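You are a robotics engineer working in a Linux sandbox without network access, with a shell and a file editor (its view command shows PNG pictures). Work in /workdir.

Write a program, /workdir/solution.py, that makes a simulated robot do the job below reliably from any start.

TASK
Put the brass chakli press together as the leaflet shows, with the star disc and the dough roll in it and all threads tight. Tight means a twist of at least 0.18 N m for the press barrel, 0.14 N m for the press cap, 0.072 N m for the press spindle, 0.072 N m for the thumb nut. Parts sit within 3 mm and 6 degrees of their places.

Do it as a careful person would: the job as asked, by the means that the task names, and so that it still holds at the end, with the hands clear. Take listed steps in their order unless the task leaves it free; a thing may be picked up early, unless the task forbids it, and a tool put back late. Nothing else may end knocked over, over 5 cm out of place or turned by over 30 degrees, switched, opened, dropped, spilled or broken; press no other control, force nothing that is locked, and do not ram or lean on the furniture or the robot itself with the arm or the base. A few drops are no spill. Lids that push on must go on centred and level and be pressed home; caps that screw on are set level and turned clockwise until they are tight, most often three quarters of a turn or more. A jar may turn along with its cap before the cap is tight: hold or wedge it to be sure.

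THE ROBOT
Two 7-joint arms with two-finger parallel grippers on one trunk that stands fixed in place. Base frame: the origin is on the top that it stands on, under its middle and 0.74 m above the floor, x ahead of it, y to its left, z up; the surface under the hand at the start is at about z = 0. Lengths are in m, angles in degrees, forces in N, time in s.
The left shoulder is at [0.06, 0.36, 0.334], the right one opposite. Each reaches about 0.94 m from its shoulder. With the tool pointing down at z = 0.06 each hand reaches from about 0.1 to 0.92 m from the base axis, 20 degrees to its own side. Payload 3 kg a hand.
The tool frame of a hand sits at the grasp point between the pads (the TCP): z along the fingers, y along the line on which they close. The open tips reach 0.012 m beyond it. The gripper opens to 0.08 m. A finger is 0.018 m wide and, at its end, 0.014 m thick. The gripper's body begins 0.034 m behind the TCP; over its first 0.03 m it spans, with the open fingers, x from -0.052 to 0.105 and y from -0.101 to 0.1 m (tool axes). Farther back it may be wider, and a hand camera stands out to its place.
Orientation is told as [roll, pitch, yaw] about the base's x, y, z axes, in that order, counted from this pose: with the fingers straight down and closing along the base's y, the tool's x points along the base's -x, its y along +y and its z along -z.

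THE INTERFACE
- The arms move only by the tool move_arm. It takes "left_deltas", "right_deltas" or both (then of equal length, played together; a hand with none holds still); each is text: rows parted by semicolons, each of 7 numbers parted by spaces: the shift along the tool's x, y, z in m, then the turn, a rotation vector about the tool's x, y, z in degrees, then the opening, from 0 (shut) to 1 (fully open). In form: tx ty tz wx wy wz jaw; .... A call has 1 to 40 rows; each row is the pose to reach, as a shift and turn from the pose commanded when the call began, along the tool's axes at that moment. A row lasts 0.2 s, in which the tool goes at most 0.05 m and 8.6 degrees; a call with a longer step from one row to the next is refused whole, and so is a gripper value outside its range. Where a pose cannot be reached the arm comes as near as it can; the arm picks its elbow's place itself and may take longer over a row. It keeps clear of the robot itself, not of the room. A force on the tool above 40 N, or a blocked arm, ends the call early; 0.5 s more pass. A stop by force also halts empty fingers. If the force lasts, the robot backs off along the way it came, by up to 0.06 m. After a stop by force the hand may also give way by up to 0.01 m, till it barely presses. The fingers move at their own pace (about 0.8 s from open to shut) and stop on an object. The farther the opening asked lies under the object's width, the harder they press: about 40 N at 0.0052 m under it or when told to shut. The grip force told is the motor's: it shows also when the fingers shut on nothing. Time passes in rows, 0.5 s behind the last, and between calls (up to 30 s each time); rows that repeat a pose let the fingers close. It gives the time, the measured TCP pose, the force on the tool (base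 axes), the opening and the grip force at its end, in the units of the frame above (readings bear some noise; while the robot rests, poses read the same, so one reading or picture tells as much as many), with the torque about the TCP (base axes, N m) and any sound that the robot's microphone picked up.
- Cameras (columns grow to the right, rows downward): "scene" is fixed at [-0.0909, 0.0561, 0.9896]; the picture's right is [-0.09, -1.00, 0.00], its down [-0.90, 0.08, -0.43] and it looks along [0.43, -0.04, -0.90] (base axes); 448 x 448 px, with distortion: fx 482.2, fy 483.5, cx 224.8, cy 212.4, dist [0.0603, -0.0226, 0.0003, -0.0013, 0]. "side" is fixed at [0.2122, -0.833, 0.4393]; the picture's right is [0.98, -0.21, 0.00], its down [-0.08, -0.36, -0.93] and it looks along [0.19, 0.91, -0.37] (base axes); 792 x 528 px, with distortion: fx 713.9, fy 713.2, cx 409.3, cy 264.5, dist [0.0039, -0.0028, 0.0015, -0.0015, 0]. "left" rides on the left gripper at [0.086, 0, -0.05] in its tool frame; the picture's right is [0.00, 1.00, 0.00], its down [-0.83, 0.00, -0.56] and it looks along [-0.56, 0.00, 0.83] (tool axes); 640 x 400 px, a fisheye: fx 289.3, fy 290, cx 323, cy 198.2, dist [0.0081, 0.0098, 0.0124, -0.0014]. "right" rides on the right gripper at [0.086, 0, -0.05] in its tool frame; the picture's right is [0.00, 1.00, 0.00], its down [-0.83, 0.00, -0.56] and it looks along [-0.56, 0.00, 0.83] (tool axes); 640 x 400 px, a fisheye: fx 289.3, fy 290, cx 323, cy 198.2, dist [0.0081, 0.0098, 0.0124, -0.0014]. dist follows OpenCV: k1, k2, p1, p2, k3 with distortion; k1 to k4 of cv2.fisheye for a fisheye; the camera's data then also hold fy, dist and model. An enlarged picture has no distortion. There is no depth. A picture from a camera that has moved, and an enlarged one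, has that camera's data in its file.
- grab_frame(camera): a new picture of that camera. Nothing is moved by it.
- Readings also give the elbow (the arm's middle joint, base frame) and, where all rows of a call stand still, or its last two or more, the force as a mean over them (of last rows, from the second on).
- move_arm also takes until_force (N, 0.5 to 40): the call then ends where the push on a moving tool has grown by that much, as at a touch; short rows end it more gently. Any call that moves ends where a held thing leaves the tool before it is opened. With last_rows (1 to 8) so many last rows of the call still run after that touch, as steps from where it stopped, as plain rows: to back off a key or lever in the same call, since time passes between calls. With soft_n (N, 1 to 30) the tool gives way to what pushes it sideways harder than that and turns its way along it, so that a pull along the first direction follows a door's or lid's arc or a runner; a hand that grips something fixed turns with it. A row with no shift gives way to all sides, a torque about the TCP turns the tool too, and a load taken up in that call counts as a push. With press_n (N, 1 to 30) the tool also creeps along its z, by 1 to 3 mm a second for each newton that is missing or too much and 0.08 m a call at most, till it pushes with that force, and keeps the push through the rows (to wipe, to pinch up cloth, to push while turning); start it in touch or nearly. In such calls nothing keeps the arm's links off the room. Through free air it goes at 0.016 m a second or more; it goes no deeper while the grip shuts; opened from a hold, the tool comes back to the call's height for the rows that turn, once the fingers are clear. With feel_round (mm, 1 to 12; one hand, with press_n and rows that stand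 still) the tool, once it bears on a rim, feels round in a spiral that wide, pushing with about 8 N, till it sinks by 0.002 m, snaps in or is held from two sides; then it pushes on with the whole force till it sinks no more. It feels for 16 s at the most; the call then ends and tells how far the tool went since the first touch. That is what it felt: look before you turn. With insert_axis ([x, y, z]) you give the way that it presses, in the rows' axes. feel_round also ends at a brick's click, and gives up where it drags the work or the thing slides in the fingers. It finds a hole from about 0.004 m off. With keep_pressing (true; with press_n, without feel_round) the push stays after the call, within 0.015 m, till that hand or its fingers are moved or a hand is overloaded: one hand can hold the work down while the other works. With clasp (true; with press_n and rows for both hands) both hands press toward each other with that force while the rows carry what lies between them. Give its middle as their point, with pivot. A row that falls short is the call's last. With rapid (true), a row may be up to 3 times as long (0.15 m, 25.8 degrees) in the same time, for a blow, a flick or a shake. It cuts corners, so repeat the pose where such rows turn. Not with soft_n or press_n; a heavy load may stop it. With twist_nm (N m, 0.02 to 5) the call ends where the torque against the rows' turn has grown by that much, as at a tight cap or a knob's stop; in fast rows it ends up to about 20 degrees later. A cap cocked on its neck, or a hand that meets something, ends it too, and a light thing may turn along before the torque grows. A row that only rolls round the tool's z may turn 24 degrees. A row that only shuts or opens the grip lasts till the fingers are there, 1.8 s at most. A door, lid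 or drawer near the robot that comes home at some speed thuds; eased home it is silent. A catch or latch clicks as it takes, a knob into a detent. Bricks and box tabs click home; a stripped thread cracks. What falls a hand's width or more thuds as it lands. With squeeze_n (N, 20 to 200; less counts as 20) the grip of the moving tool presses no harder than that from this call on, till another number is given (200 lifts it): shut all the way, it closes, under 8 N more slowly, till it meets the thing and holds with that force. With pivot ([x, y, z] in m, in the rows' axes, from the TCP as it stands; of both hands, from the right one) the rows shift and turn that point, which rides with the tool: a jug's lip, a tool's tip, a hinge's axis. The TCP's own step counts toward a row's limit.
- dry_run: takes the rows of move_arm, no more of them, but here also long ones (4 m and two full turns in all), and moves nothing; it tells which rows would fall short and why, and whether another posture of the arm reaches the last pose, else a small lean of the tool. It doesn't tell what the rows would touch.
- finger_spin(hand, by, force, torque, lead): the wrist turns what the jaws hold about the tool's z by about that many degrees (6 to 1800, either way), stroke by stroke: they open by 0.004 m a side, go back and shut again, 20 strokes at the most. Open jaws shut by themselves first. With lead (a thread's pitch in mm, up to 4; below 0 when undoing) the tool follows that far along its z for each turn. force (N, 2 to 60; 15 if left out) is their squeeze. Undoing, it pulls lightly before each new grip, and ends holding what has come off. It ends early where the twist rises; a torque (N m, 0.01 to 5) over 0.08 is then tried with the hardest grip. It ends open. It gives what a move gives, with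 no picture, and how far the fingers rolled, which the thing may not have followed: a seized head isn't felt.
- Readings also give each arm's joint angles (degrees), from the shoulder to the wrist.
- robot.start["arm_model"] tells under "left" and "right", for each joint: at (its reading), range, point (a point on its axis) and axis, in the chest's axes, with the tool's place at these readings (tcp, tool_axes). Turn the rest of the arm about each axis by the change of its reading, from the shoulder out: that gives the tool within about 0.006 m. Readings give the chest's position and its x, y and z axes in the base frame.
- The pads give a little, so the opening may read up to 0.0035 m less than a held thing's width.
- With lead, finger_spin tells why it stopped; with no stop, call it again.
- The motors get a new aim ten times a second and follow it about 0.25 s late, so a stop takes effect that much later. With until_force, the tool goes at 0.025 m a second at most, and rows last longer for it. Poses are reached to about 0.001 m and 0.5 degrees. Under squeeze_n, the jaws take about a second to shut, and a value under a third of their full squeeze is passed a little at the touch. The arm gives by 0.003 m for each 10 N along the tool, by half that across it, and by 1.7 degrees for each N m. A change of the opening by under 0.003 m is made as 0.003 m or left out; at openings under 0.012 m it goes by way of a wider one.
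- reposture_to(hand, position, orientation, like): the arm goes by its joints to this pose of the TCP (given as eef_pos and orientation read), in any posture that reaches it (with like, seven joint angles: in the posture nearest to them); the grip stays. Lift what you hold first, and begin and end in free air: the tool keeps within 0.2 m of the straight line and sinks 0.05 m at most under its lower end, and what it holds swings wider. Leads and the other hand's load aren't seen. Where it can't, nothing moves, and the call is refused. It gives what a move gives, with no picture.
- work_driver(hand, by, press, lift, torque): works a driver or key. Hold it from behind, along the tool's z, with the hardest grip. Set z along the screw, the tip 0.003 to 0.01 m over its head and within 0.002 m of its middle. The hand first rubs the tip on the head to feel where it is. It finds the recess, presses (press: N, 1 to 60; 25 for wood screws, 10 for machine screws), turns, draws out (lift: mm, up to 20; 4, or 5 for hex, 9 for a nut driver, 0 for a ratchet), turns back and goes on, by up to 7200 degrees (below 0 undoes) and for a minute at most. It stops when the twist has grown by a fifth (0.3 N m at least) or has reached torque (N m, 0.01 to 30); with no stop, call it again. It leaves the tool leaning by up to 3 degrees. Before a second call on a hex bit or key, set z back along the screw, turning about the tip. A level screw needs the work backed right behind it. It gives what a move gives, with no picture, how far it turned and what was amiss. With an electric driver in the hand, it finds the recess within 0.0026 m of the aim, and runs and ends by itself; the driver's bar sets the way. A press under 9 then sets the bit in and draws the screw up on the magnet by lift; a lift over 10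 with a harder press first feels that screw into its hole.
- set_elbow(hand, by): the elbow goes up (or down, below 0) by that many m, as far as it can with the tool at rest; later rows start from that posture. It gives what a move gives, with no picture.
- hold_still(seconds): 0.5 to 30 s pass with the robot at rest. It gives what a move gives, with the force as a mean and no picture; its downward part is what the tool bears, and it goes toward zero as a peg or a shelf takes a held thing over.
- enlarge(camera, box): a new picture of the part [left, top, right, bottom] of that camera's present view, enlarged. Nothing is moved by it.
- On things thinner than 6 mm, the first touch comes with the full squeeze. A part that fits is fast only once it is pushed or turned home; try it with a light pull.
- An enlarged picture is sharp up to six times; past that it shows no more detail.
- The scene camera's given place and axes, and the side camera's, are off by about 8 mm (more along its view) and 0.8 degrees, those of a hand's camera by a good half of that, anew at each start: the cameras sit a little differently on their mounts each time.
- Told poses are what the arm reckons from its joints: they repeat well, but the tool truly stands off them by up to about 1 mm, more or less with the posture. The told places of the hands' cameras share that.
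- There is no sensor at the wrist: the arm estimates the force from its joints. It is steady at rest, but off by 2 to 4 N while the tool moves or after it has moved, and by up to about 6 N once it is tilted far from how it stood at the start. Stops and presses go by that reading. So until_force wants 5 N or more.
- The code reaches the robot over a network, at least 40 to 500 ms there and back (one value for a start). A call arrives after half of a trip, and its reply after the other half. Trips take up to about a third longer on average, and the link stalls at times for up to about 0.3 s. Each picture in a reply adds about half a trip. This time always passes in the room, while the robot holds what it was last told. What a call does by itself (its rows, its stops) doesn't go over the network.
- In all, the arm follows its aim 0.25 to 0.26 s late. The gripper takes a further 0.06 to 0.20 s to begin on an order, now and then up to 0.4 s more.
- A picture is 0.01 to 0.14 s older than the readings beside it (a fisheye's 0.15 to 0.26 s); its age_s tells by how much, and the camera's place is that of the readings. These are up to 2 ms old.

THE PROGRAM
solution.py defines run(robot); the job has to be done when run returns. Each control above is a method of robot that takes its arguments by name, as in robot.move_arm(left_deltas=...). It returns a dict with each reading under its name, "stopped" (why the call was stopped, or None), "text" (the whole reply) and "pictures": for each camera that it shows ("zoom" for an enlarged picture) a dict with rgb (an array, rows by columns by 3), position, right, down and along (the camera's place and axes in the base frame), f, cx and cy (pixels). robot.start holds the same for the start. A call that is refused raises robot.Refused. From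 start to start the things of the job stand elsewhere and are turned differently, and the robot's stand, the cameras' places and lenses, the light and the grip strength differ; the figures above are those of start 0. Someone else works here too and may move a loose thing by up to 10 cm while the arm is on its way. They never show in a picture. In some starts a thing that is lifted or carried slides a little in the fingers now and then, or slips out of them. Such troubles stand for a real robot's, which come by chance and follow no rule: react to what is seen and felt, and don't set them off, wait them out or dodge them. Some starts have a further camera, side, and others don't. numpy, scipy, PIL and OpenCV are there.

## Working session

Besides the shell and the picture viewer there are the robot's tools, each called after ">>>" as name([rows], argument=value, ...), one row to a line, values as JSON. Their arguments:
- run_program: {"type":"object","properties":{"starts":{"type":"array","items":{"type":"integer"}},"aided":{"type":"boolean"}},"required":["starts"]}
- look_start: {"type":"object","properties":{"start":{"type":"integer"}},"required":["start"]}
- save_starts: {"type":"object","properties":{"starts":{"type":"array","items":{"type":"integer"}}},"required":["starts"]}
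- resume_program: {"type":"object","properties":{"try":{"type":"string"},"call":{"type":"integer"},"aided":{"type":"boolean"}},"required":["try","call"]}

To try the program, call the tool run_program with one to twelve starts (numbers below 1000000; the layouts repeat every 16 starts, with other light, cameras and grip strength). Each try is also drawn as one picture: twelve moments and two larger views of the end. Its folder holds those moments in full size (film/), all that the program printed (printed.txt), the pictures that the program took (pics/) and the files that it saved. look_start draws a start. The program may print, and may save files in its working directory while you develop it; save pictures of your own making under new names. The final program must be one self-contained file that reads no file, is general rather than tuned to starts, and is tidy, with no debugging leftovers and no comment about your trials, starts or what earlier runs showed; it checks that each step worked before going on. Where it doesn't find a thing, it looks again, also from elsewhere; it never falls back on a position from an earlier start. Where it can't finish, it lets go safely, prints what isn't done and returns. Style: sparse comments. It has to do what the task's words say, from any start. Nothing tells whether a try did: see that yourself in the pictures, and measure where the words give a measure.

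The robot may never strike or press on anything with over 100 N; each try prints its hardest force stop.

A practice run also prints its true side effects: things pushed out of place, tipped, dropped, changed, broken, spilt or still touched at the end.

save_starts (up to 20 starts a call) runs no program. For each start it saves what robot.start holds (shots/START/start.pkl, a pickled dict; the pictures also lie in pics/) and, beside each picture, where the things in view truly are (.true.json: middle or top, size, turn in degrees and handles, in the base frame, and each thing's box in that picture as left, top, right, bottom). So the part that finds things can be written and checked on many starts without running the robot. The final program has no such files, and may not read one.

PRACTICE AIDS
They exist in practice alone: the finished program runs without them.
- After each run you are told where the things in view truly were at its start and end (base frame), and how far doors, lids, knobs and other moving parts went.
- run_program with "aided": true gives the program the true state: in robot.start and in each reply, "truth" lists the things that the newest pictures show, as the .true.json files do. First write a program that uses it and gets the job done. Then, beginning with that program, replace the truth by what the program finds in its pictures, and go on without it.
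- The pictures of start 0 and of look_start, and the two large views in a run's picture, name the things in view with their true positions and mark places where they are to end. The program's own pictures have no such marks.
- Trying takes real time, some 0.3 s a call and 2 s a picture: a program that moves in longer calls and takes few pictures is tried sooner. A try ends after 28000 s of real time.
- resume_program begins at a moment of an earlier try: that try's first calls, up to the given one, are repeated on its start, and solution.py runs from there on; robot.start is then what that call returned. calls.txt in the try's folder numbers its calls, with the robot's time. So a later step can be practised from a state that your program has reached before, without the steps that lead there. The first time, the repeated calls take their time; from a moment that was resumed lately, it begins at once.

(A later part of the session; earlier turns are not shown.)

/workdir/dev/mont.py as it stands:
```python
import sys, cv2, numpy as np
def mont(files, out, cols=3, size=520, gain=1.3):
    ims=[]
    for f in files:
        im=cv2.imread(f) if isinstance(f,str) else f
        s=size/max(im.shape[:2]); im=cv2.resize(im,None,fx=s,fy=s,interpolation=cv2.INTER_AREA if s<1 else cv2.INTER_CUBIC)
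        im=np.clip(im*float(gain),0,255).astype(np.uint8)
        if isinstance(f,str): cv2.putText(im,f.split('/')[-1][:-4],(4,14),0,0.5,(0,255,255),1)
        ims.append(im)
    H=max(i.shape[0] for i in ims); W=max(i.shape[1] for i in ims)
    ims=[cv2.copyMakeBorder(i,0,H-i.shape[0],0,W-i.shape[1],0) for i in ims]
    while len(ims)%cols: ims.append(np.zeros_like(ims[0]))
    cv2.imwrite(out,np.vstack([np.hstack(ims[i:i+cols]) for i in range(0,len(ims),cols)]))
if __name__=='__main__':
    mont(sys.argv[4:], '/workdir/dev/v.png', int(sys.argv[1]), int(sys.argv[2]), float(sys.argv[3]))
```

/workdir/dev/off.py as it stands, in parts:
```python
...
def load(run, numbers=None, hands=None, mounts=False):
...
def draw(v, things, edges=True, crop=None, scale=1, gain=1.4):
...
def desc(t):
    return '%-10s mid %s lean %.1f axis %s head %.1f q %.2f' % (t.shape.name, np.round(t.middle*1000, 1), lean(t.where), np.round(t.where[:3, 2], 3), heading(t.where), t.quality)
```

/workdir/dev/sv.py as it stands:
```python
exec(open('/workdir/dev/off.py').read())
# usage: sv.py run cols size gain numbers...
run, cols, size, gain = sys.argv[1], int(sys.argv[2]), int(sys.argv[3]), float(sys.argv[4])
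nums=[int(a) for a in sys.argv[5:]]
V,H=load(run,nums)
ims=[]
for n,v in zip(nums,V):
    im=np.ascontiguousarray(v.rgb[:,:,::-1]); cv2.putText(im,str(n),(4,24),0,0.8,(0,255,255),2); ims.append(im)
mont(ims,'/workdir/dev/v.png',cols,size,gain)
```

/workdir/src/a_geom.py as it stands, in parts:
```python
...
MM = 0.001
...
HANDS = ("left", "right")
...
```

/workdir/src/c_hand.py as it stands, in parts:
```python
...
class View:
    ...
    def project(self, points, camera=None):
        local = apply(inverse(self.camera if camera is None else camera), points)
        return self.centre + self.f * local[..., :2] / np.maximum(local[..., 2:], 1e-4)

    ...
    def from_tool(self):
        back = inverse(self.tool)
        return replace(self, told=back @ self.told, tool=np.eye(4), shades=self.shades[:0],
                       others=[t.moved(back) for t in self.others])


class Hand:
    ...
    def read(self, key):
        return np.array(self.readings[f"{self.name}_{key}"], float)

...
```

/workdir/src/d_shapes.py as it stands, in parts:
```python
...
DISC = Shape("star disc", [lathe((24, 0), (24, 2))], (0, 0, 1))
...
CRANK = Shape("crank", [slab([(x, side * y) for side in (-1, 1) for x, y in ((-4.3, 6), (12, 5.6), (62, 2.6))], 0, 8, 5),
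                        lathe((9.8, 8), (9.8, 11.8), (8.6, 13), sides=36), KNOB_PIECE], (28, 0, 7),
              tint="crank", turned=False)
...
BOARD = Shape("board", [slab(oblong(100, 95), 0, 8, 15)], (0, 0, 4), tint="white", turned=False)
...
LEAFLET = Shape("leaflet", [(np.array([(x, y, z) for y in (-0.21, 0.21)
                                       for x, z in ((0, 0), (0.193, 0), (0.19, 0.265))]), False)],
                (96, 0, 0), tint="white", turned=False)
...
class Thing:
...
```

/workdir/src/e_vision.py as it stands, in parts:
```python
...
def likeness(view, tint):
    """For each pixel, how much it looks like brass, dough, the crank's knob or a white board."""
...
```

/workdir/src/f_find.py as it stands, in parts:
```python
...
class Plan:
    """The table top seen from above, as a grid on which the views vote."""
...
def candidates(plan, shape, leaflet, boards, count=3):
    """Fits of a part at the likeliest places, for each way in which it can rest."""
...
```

```bash
cd /workdir && sed -n '/>> take_stock/,$p' runs/007_start12/log.txt | cut -c1-215 | sed "s/{'head pan.*//"; grep -E "^<<|fit\(" runs/007_start12/log.txt | head -14 | cut -c1-200
```

```text
>> take_stock  
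<< take_stock 11.9s dough roll foot [278.3 236.7   6.4] lean 0.2 axis [0.003 0.    1.   ] head -0.0 q 0.96
      piston     foot [227.3 333.4   7.1] lean 0.2 axis [-0.004 -0.     1.   ] head -0.0 q 0.80
      spare disc foot [363.9 318.   21.1] lean 2.7 axis [0.016 0.045 0.999] head -0.0 q 0.70
      star disc  foot [364.6 247.8  21. ] lean 2.2 axis [0.017 0.034 0.999] head -0.0 q 0.70
      spare disc foot [365.3 177.6  21. ] lean 1.1 axis [0.017 0.01  1.   ] head -0.0 q 0.70
      barrel     foot [ 356.3 -152.8   32.9] lean 89.7 axis [0.659 0.752 0.005] head -131.3 q 0.62
      spindle    foot [ 359.5 -248.1    7.6] lean 0.3 axis [-0.003 -0.003  1.   ] head -0.0 q 0.38
      cap        foot [ 243.7 -128.3    5.5] lean 2.1 axis [-0.024  0.029  0.999] head 0.0 q 0.41
      thumb nut  foot [ 226.9 -228.1    7.6] lean 7.5 axis [ 0.05  -0.12   0.992] head 0.3 q 0.42
<< get_to_know 14.7s 
   #76 hold_still  {'seconds': 0.5} -> l t101.3 p[0.2509, 0.5602, 0.4996] o[-0.1, -0.1, -20.1] F[0.3, 0.2, 0.2] Tz0.09 gap0.0801 g0 q[-30, -51, -10, 136, -7, 94, -57]  
CHECKPOINT known call 76 t 101.3
>> fetch star disc
>> plan_pick star disc 
<< plan_pick 0.2s star disc  foot [364.6 247.8  21. ] lean 2.2 axis [0.017 0.034 0.999] head -0.0 q 0.70 | pick right cost 0.5 around 75 slant 0 open 64
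   #77 move_arm 1 rows to 0 0 0 0 0 0 1 {'squeeze_n': 200} -> r t102.4 p[0.2853, 0.0322, 0.1349] o[-0.1, -0.2, -161.8] F[1.3, 0.2, -1.0] Tz-0.01 gap0.0801 g0 q[34, 6, 25, 147, -5, 28, -135]  
>> inspect right star disc
   #78 reposture_to   -> r t104.7 p[0.3642, 0.2478, 0.094] o[0.3, -0.1, 160.0] F[0.9, -0.5, -0.7] Tz0.00 gap0.0801 g0 q[51, 41, 14, 96, -13, 45, -89]  
   #79 hold_still  {'seconds': 0.5} -> r t105.9 p[0.3642, 0.2475, 0.0942] o[0.2, -0.1, 160.1] F[1.0, -0.7, -0.7] Tz0.01 gap0.0801 g0 q[51, 41, 14, 96, -13, 45, -89]  
   #80 view 25
   #81 reposture_to   -> r t109.0 p[0.3645, 0.2474, 0.0937] o[-0.1, 0.0, 59.9] F[1.0, -0.7, 0.0] Tz0.10 gap0.0801 g0 q[66, 40, -3, 96, 3, 44, 2]  
   #82 hold_still  {'seconds': 0.5} -> r t110.1 p[0.3645, 0.2475, 0.0937] o[-0.1, 0.0, 60.0] F[0.9, -0.7, 0.1] Tz0.11 gap0.0801 g0 q[66, 40, -3, 96, 3, 44, 2]  
   #83 view 26
      fit(inspect) star disc  foot [363.5 245.9  22.5] lean 0.4 axis [ 0.001 -0.006  1.   ] head -0.3 q 0.88
<< inspect 0.2s star disc  foot [363.5 245.9  22.5] lean 0.4 axis [ 0.001 -0.006  1.   ] head 0.0 q 0.62
>> plan_pick star disc 
<< plan_pick 0.2s star disc  foot [363.5 245.9  22.5] lean 0.4 axis [ 0.001 -0.006  1.   ] head 0.0 q 0.62 | pick right cost 0.4 around 105 slant 0 open 64
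>> pick_up star disc  
   #84 move_arm 1 rows to 0 0 0 0 0 0 0.8 {'squeeze_n': 200} -> r t111.6 p[0.3645, 0.2475, 0.0937] o[-0.1, 0.0, 60.0] F[0.9, -0.6, 0.3] Tz0.11 gap0.0640 g0 q[66, 40, -3, 96, 3, 44, 2]  
   #85 reposture_to   -> r t113.3 p[0.3633, 0.2455, 0.0826] o[0.0, -0.3, 105.1] F[0.7, -0.8, 1.1] Tz-0.14 gap0.0640 g0 q[54, 42, 11, 97, -10, 42, -36]  
   #86 hold_still  {'seconds': 0.5} -> r t114.4 p[0.3633, 0.2456, 0.0829] o[0.0, -0.3, 104.9] F[0.6, -0.8, 1.2] Tz-0.14 gap0.0640 g0 q[54, 42, 11, 97, -10, 42, -35]  
   #87 view 27
      fit(pick_up) star disc  foot [363.7 245.6  22.8] lean 0.1 axis [-0.001 -0.002  1.   ] head -0.0 q 0.88
      fit(pick_up) star disc  foot [363.6 245.8  22.6] lean 0.3 axis [ 0.    -0.005  1.   ] head -0.3 q 0.88
   #88 move_arm 9 rows to 0.0001 -0.0002 0.0413 0.06 0.05 0.21 0.8 {'until_force': 8.0} -> r t117.1 p[0.3636, 0.2456, 0.0408] o[0.0, -0.3, 104.9] F[0.1, -1.0, -0.4] Tz-0.14 gap0.0640 g0 q[54, 46, 10, 95, -11, 39, -3
   #89 move_arm 3 rows to -0.0001 -0 0.0052 0.06 0.05 0.21 0.8 {'until_force': 8.0} -> r t118.3 p[0.3636, 0.2456, 0.0353] o[0.0, -0.3, 104.9] F[0.6, -0.1, -0.2] Tz-0.07 gap0.0640 g0 q[54, 47, 10, 95, -11, 39, -35]  
   #90 move_arm 2 rows to -0.0002 -0 0.0027 0.06 0.05 0.21 0.8 {'until_force': 8.0} -> r t119.3 p[0.3636, 0.2455, 0.0328] o[0.0, -0.3, 104.4] F[0.5, -1.3, -0.7] Tz-0.04 gap0.0640 g0 q[54, 47, 10, 95, -11, 38, -34]  
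   #91 move_arm 1 rows to 0 0 0 0 0 0 0 {'squeeze_n': 200} -> r t121.1 p[0.3636, 0.2456, 0.0329] o[0.0, -0.3, 104.4] F[0.8, -1.2, -0.6] Tz-0.05 gap0.0458 g45 q[54, 47, 10, 95, -11, 38, -34]  
   #92 hold_still  {'seconds': 0.5} -> r t122.3 p[0.3636, 0.2456, 0.0329] o[0.0, -0.3, 104.4] F[0.7, -1.3, -0.6] Tz-0.05 gap0.0458 g45 q[54, 47, 10, 95, -11, 38, -34]  
   #93 move_arm 2 rows to -0.0001 0 -0.012 0 0 0 0  -> r t123.3 p[0.3633, 0.2464, 0.0452] o[0.0, -0.3, 104.4] F[0.0, -1.2, -1.0] Tz0.01 gap0.0458 g45 q[54, 46, 10, 95, -11, 40, -34]  
   #94 move_arm 4 rows to -0.0003 0 -0.058 0 0 0 0  -> r t124.8 p[0.3636, 0.2462, 0.1033] o[0.0, -0.3, 104.4] F[0.3, -0.1, -0.7] Tz0.07 gap0.0458 g45 q[53, 40, 12, 97, -10, 44, -35]  
<< pick_up 0.1s 
<< fetch 0.7s 
>> aim right
   #95 reposture_to   -> r t127.1 p[0.284, 0.0318, 0.0716] o[0.4, -0.1, 119.8] F[-0.3, 0.4, -1.3] Tz0.05 gap0.0458 g45 q[41, 16, 16, 146, -13, 19, -50]  
   #96 hold_still  {'seconds': 0.5} -> r t128.2 p[0.284, 0.0321, 0.0716] o[0.4, -0.1, 119.7] F[-0.2, 0.2, -1.0] Tz0.04 gap0.0458 g45 q[41, 16, 16, 146, -13, 19, -50]  
   #97 view 28
   #98 reposture_to   -> r t131.8 p[0.2836, 0.0318, 0.0717] o[0.2, -0.1, 0.0] F[0.2, 0.2, -0.8] Tz-0.01 gap0.0458 g45 q[67, 16, -6, 146, 5, 18, 57]  
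   #99 hold_still  {'seconds': 0.5} -> r t132.9 p[0.2836, 0.0318, 0.0716] o[0.2, -0.1, 0.0] F[0.0, -0.1, -0.7] Tz-0.02 gap0.0458 g45 q[67, 16, -6, 146, 5, 18, 57]  
   #100 view 29
>> measure_load right 
      fit(measure_load) star disc  foot [ 0.9  0.5 10.8] lean 177.6 axis [-0.043  0.001 -0.999] head -75.3 q 0.43
<< measure_load 0.1s star disc  foot [ 0.9  0.5 10.8] lean 177.6 axis [-0.043  0.001 -0.999] head -75.3 q 0.43
      fit(aim) ring       foot [283.5  31.3  -0.1] lean 0.0 axis [ 0. -0.  1.] head 0.0 q 0.77
<< aim 0.2s ring       foot [283.5  31.3  -0.1] lean 0.0 axis [ 0. -0.  1.] head 0.0 q 0.77
   #101 hold_still  {'seconds': 0.5} -> l t134.3 p[0.2509, 0.5602, 0.4996] o[-0.1, -0.1, -20.1] F[0.1, 0.4, 0.3] Tz0.12 gap0.0801 g0 q[-30, -51, -10, 136, -7, 94, -57]  
CHECKPOINT disc_aimed call 101 t 134.3
>> lower right 
   #102 move_arm 8 rows to -0.0002 -0.0009 0.0354 0.11 -2.34 -0.01 0 {'until_force': 8.0} -> r t136.6 p[0.2837, 0.0307, 0.0363] o[0.0, -2.0, 0.0] F[-0.7, -0.6, -1.4] Tz-0.05 gap0.0458 g44 q[69, 22, -7, 146, 4, 12, 5
   #103 move_arm 3 rows to 0.0001 0.0001 0.006 -0.09 -0.44 -0 0 {'until_force': 8.0} -> r t137.8 p[0.2837, 0.0307, 0.0306] o[0.1, -2.5, 0.0] F[0.6, -0.9, 0.0] Tz0.05 gap0.0458 g45 q[69, 23, -7, 146, 4, 11, 59]  {'he
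   #104 move_arm 3 rows to -0.0001 0.0001 0.0033 0.01 0.06 0 0 {'until_force': 8.0} -> r t139.1 p[0.2841, 0.0309, 0.0271] o[0.1, -2.5, 0.0] F[0.2, -1.5, -1.0] Tz0.03 gap0.0458 g45 q[69, 23, -7, 145, 4, 10, 59]  {'he
<< lower 0.0s 
touch False
   #105 view 30
>> let_go right 
   #106 move_arm 1 rows to 0 0 0 0 0 0 0.67 {'squeeze_n': 200} -> r t140.3 p[0.284, 0.0309, 0.0272] o[0.1, -2.5, 0.0] F[0.2, -1.6, -0.7] Tz0.04 gap0.0537 g0 q[69, 23, -7, 145, 4, 10, 59]  
<< let_go 0.0s star disc  foot [283.7  31.4  16.3] lean 0.1 axis [-0.001 -0.     1.   ] head -104.7 q 0.43
   #107 move_arm 3 rows to -0.0031 0.0001 -0.0699 0 0 0 0.67  -> r t141.5 p[0.2841, 0.03, 0.0968] o[0.1, -2.5, 0.0] F[0.5, -0.1, -0.2] Tz0.09 gap0.0537 g0 q[72, 11, -11, 148, 0, 20, 62]  
   #108 hold_still  {'seconds': 0.5} -> r t142.6 p[0.2843, 0.0304, 0.0967] o[0.1, -2.5, 0.0] F[0.5, -0.2, -0.1] Tz0.09 gap0.0537 g0 q[72, 11, -11, 148, 0, 20, 62]  
   #109 view 31
   #110 hold_still  {'seconds': 0.5} -> l t143.9 p[0.2509, 0.5602, 0.4996] o[-0.1, -0.1, -20.1] F[0.3, 0.2, 0.5] Tz0.11 gap0.0801 g0 q[-30, -51, -10, 136, -7, 94, -57]  
CHECKPOINT disc call 110 t 143.9
>> fetch barrel
>> plan_pick barrel 
<< plan_pick 0.7s barrel     foot [ 356.3 -152.8   32.9] lean 89.7 axis [0.659 0.752 0.005] head -131.3 q 0.62 | pick right cost 1.0 around 180 slant -45 open 66
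   #111 move_arm 1 rows to 0 0 0 0 0 0 1 {'squeeze_n': 200} -> r t145.9 p[0.2843, 0.0303, 0.0967] o[0.1, -2.5, 0.0] F[0.5, -0.3, -0.2] Tz0.10 gap0.0796 g0 q[72, 11, -11, 148, 0, 20, 62]  
>> inspect right barrel
   #112 reposture_to   -> r t149.3 p[0.3861, -0.1192, 0.1282] o[0.0, -0.2, 80.2] F[0.0, -0.2, -1.0] Tz0.02 gap0.0796 g0 q[48, 0, -11, 156, 0, 24, -44]  
   #113 hold_still  {'seconds': 0.5} -> r t150.4 p[0.3861, -0.119, 0.1282] o[0.0, -0.2, 80.1] F[0.0, -0.3, -1.2] Tz-0.00 gap0.0796 g0 q[48, 0, -11, 156, 0, 24, -44]  
   #114 view 32
   #115 reposture_to   -> r t153.8 p[0.3861, -0.119, 0.1284] o[0.1, -0.1, -19.9] F[-0.3, -0.8, -0.5] Tz-0.02 gap0.0796 g0 q[45, 0, -9, 156, 0, 24, 56]  
   #116 hold_still  {'seconds': 0.5} -> r t155.0 p[0.3861, -0.1189, 0.1285] o[0.1, -0.1, -19.8] F[-0.1, -0.9, -0.3] Tz-0.01 gap0.0796 g0 q[45, 0, -9, 156, 0, 24, 56]  
   #117 view 33
      fit(inspect) barrel     foot [ 356.7 -153.4   32.6] lean 89.7 axis [0.656 0.755 0.006] head 153.4 q 0.46
<< inspect 0.2s barrel     foot [415.7 -85.5  33.1] lean 90.3 axis [-0.656 -0.755 -0.006] head -131.0 q 0.33
>> plan_pick barrel 
<< plan_pick 0.7s barrel     foot [415.7 -85.5  33.1] lean 90.3 axis [-0.656 -0.755 -0.006] head -131.0 q 0.33 | pick left cost 2.7 around 180 slant -60 open 66
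   #118 move_arm 1 rows to 0 0 0 0 0 0 1 {'squeeze_n': 200} -> l t157.6 p[0.2498, 0.5598, 0.4994] o[-0.1, -0.1, -20.1] F[0.3, 0.6, 0.0] Tz0.14 gap0.0801 g0 q[-30, -51, -10, 136, -8, 94, -57]  
>> inspect left barrel
<< inspect TROUBLE no clear way for the right arm
<< fetch TROUBLE no clear way for the right arm
<< clear_the_view 0.0s 
<< survey 0.3s 
      fit(calibrate) ring       foot [285.1  32.4   0. ] lean 0.0 axis [ 0. -0.  1.] head 0.0 q 0.93
      fit(calibrate) ring       foot [285.1  32.4   0. ] lean 0.0 axis [0. 0. 1.] head 0.0 q 0.84
<< calibrate 0.6s ring       foot [285.1  32.4   0. ] lean 0.0 axis [0. 0. 1.] head 0.0 q 0.84
<< survey 0.3s 
      fit(calibrate) ring       foot [283.6  31.7  -0. ] lean 0.0 axis [ 0. -0.  1.] head 0.0 q 0.97
      fit(calibrate) ring       foot [283.6  31.7  -0. ] lean 0.0 axis [-0. -0.  1.] head 0.0 q 0.93
<< calibrate 0.6s ring       foot [283.6  31.7  -0. ] lean 0.0 axis [-0. -0.  1.] head 0.0 q 0.93
<< take_stock 11.9s dough roll foot [278.3 236.7   6.4] lean 0.2 axis [0.003 0.    1.   ] head -0.0 q 0.96
<< get_to_know 14.7s 
<< plan_pick 0.2s star disc  foot [364.6 247.8  21. ] lean 2.2 axis [0.017 0.034 0.999] head -0.0 q 0.70 | pick right cost 0.5 around 75 slant 0 open 64
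      fit(inspect) star disc  foot [363.5 245.9  22.5] lean 0.4 axis [ 0.001 -0.006  1.   ] head -0.3 q 0.88
<< inspect 0.2s star disc  foot [363.5 245.9  22.5] lean 0.4 axis [ 0.001 -0.006  1.   ] head 0.0 q 0.62
```

```bash
cd /workdir && python3 dev/sv.py 007_start12 3 600 1.4 27 28 29 30 31 32
```

```text
(no output)
```

View /workdir/dev/v.png

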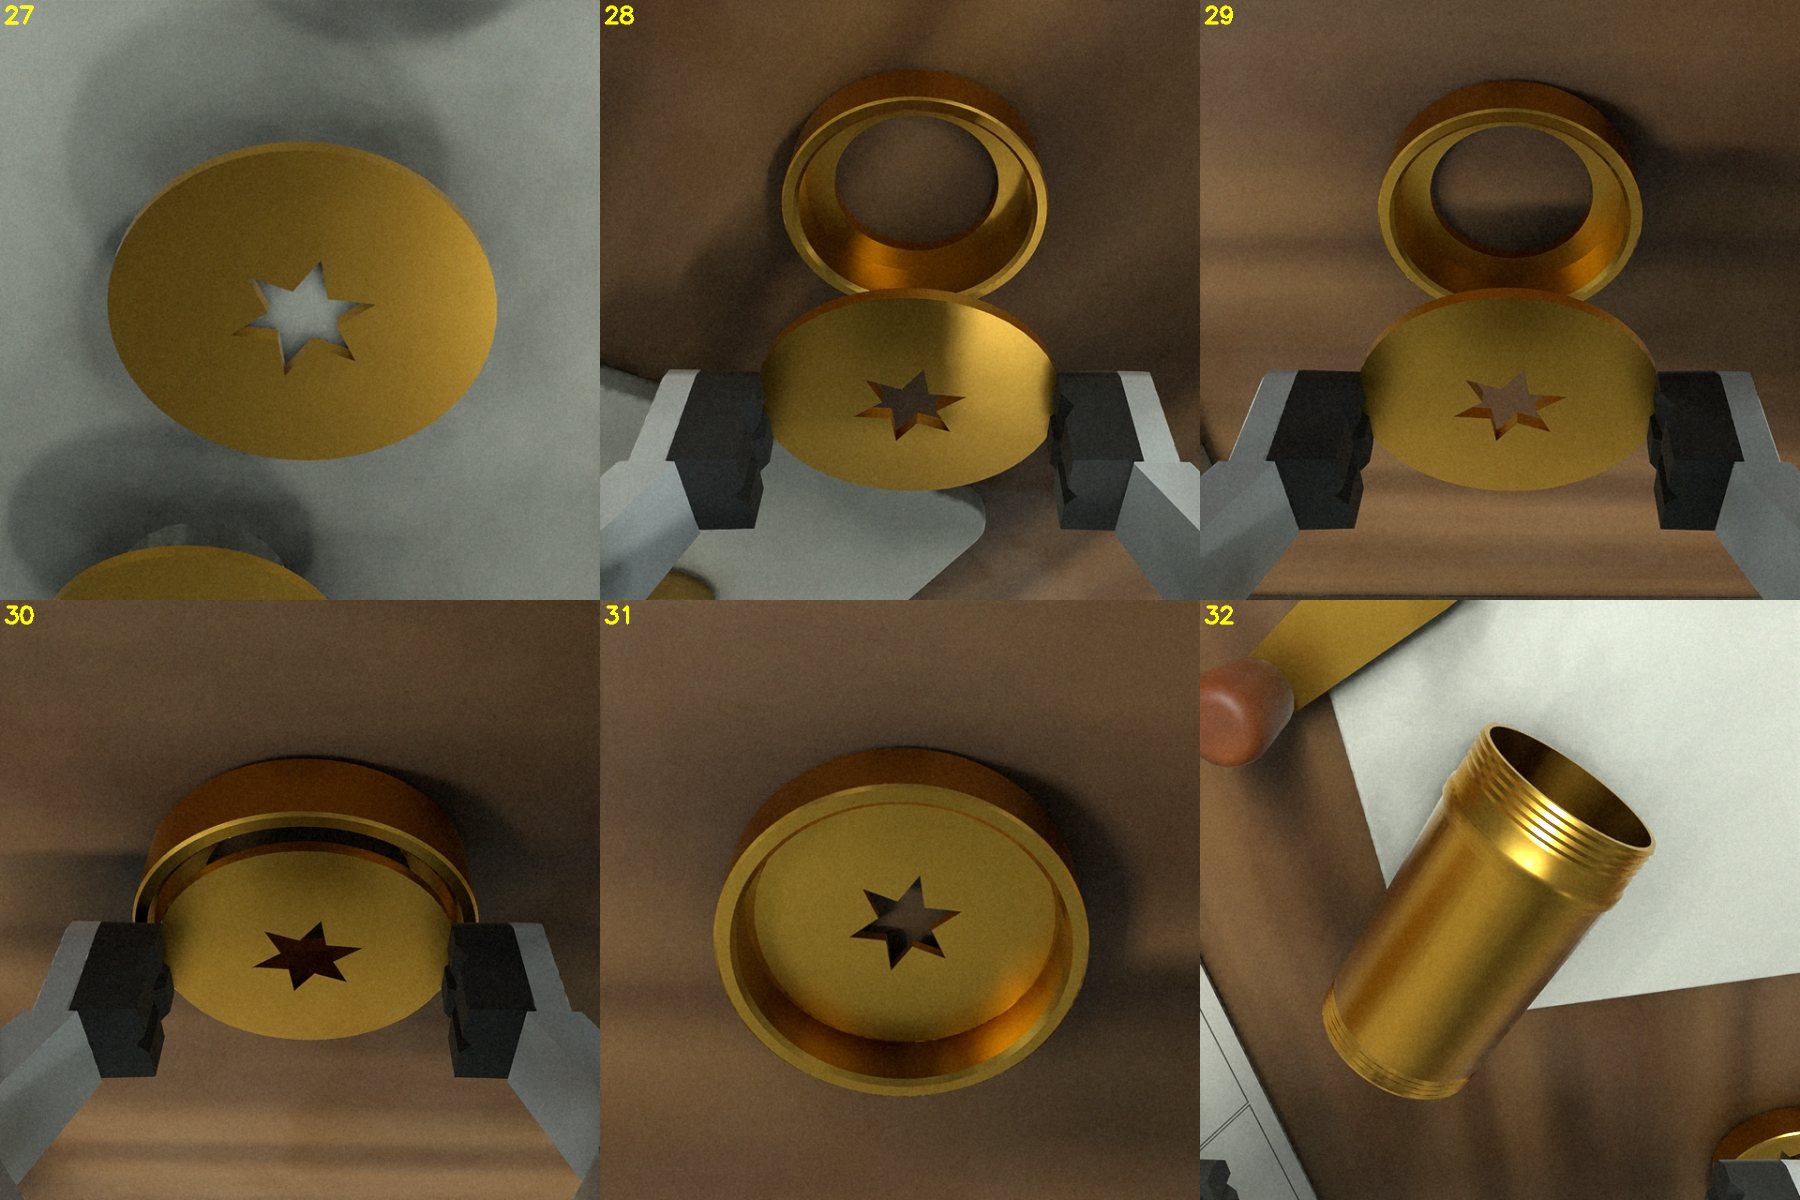

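```bash
cd /workdir && cat > dev/t9.py <<'EOF'
exec(open('/workdir/dev/off.py').read())
V,H=load('007_start12',mounts=True); V=[None]+V
d=pickle.load(open('runs/007_start12/state_disc_aimed.pkl','rb')); print(H['right'].mount, [h['colours'] for h in d['hands']])
for h,hd in zip(HANDS,d['hands']): H[h].mount=hd['mount']; H[h].colours=hd['colours']
vs=[v.from_tool() for v in V[28:30]]
t=Thing(DISC,d['hands'][1]['load'][1])
ims=[draw(v,[t],scale=2)[400:1200,200:1100] for v in vs]
S=[V[k] for k in (1,3,5,13,15,17)]
leaf=Thing(LEAFLET,d['leaflet'][1]); boards=[Thing(BOARD,b[1]) for b in d['lists']['boards']]
print(desc(leaf),[desc(b) for b in boards])
plan=Plan(S,(0.07,-0.5),(0.56,0.56),2.5*MM)
c=candidates(plan,CRANK,leaf,boards)
for x in sorted(c,key=lambda t:-t.quality)[:5]: print(desc(x))
x=max(c,key=lambda t:t.quality)
for v in S[3:]:
    p=v.project(x.middle).astype(int)*4
    ims.append(draw(v,[x],scale=4)[p[1]-250:p[1]+250,p[0]-250:p[0]+250])
v=S[5]; p=v.project(x.middle).astype(int); ims.append(cv2.cvtColor(likeness(v,'crank'),cv2.COLOR_GRAY2BGR)[p[1]-62:p[1]+62,p[0]-62:p[0]+62])
mont(ims,'dev/v.png',3,600,1.0)
EOF
python3 dev/t9.py
```

```text
[[ 0.9999  0.0091  0.0056  0.0038]
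 [-0.0091  1.      0.0034  0.0009]
 [-0.0055 -0.0035  1.     -0.0118]
 [ 0.      0.      0.      1.    ]] [(np.float32(0.09199095), np.float32(0.09738016), np.float32(0.6740601)), (np.float32(0.08425045), np.float32(0.04623604), np.float32(0.6118431))]
leaflet    mid [583.1   5.8  -0.1] lean 0.0 axis [0. 0. 1.] head -0.4 q 0.00 ['board      mid [303.8 247.2   3.8] lean 0.0 axis [-0.  0.  1.] head -89.5 q 0.00', 'board      mid [ 304.2 -183.5    3.5] lean 0.0 axis [-0. -0.  1.] head -89.7 q 0.00']
crank      mid [ 398.7 -195.2   15.7] lean 3.6 axis [0.063 0.006 0.998] head -149.7 q 0.13
crank      mid [ 383.  -203.7   16.7] lean 7.3 axis [ 0.012 -0.127  0.992] head 24.2 q 0.11
crank      mid [ 398.4 -119.4   13.4] lean 86.1 axis [-0.736  0.673  0.068] head 47.8 q 0.11
crank      mid [ 392.  -113.9   45.6] lean 177.8 axis [ 0.039  0.004 -0.999] head 28.5 q 0.10
crank      mid [ 389.2 -136.7   31. ] lean 165.0 axis [-0.168  0.196 -0.966] head 46.7 q 0.10
```

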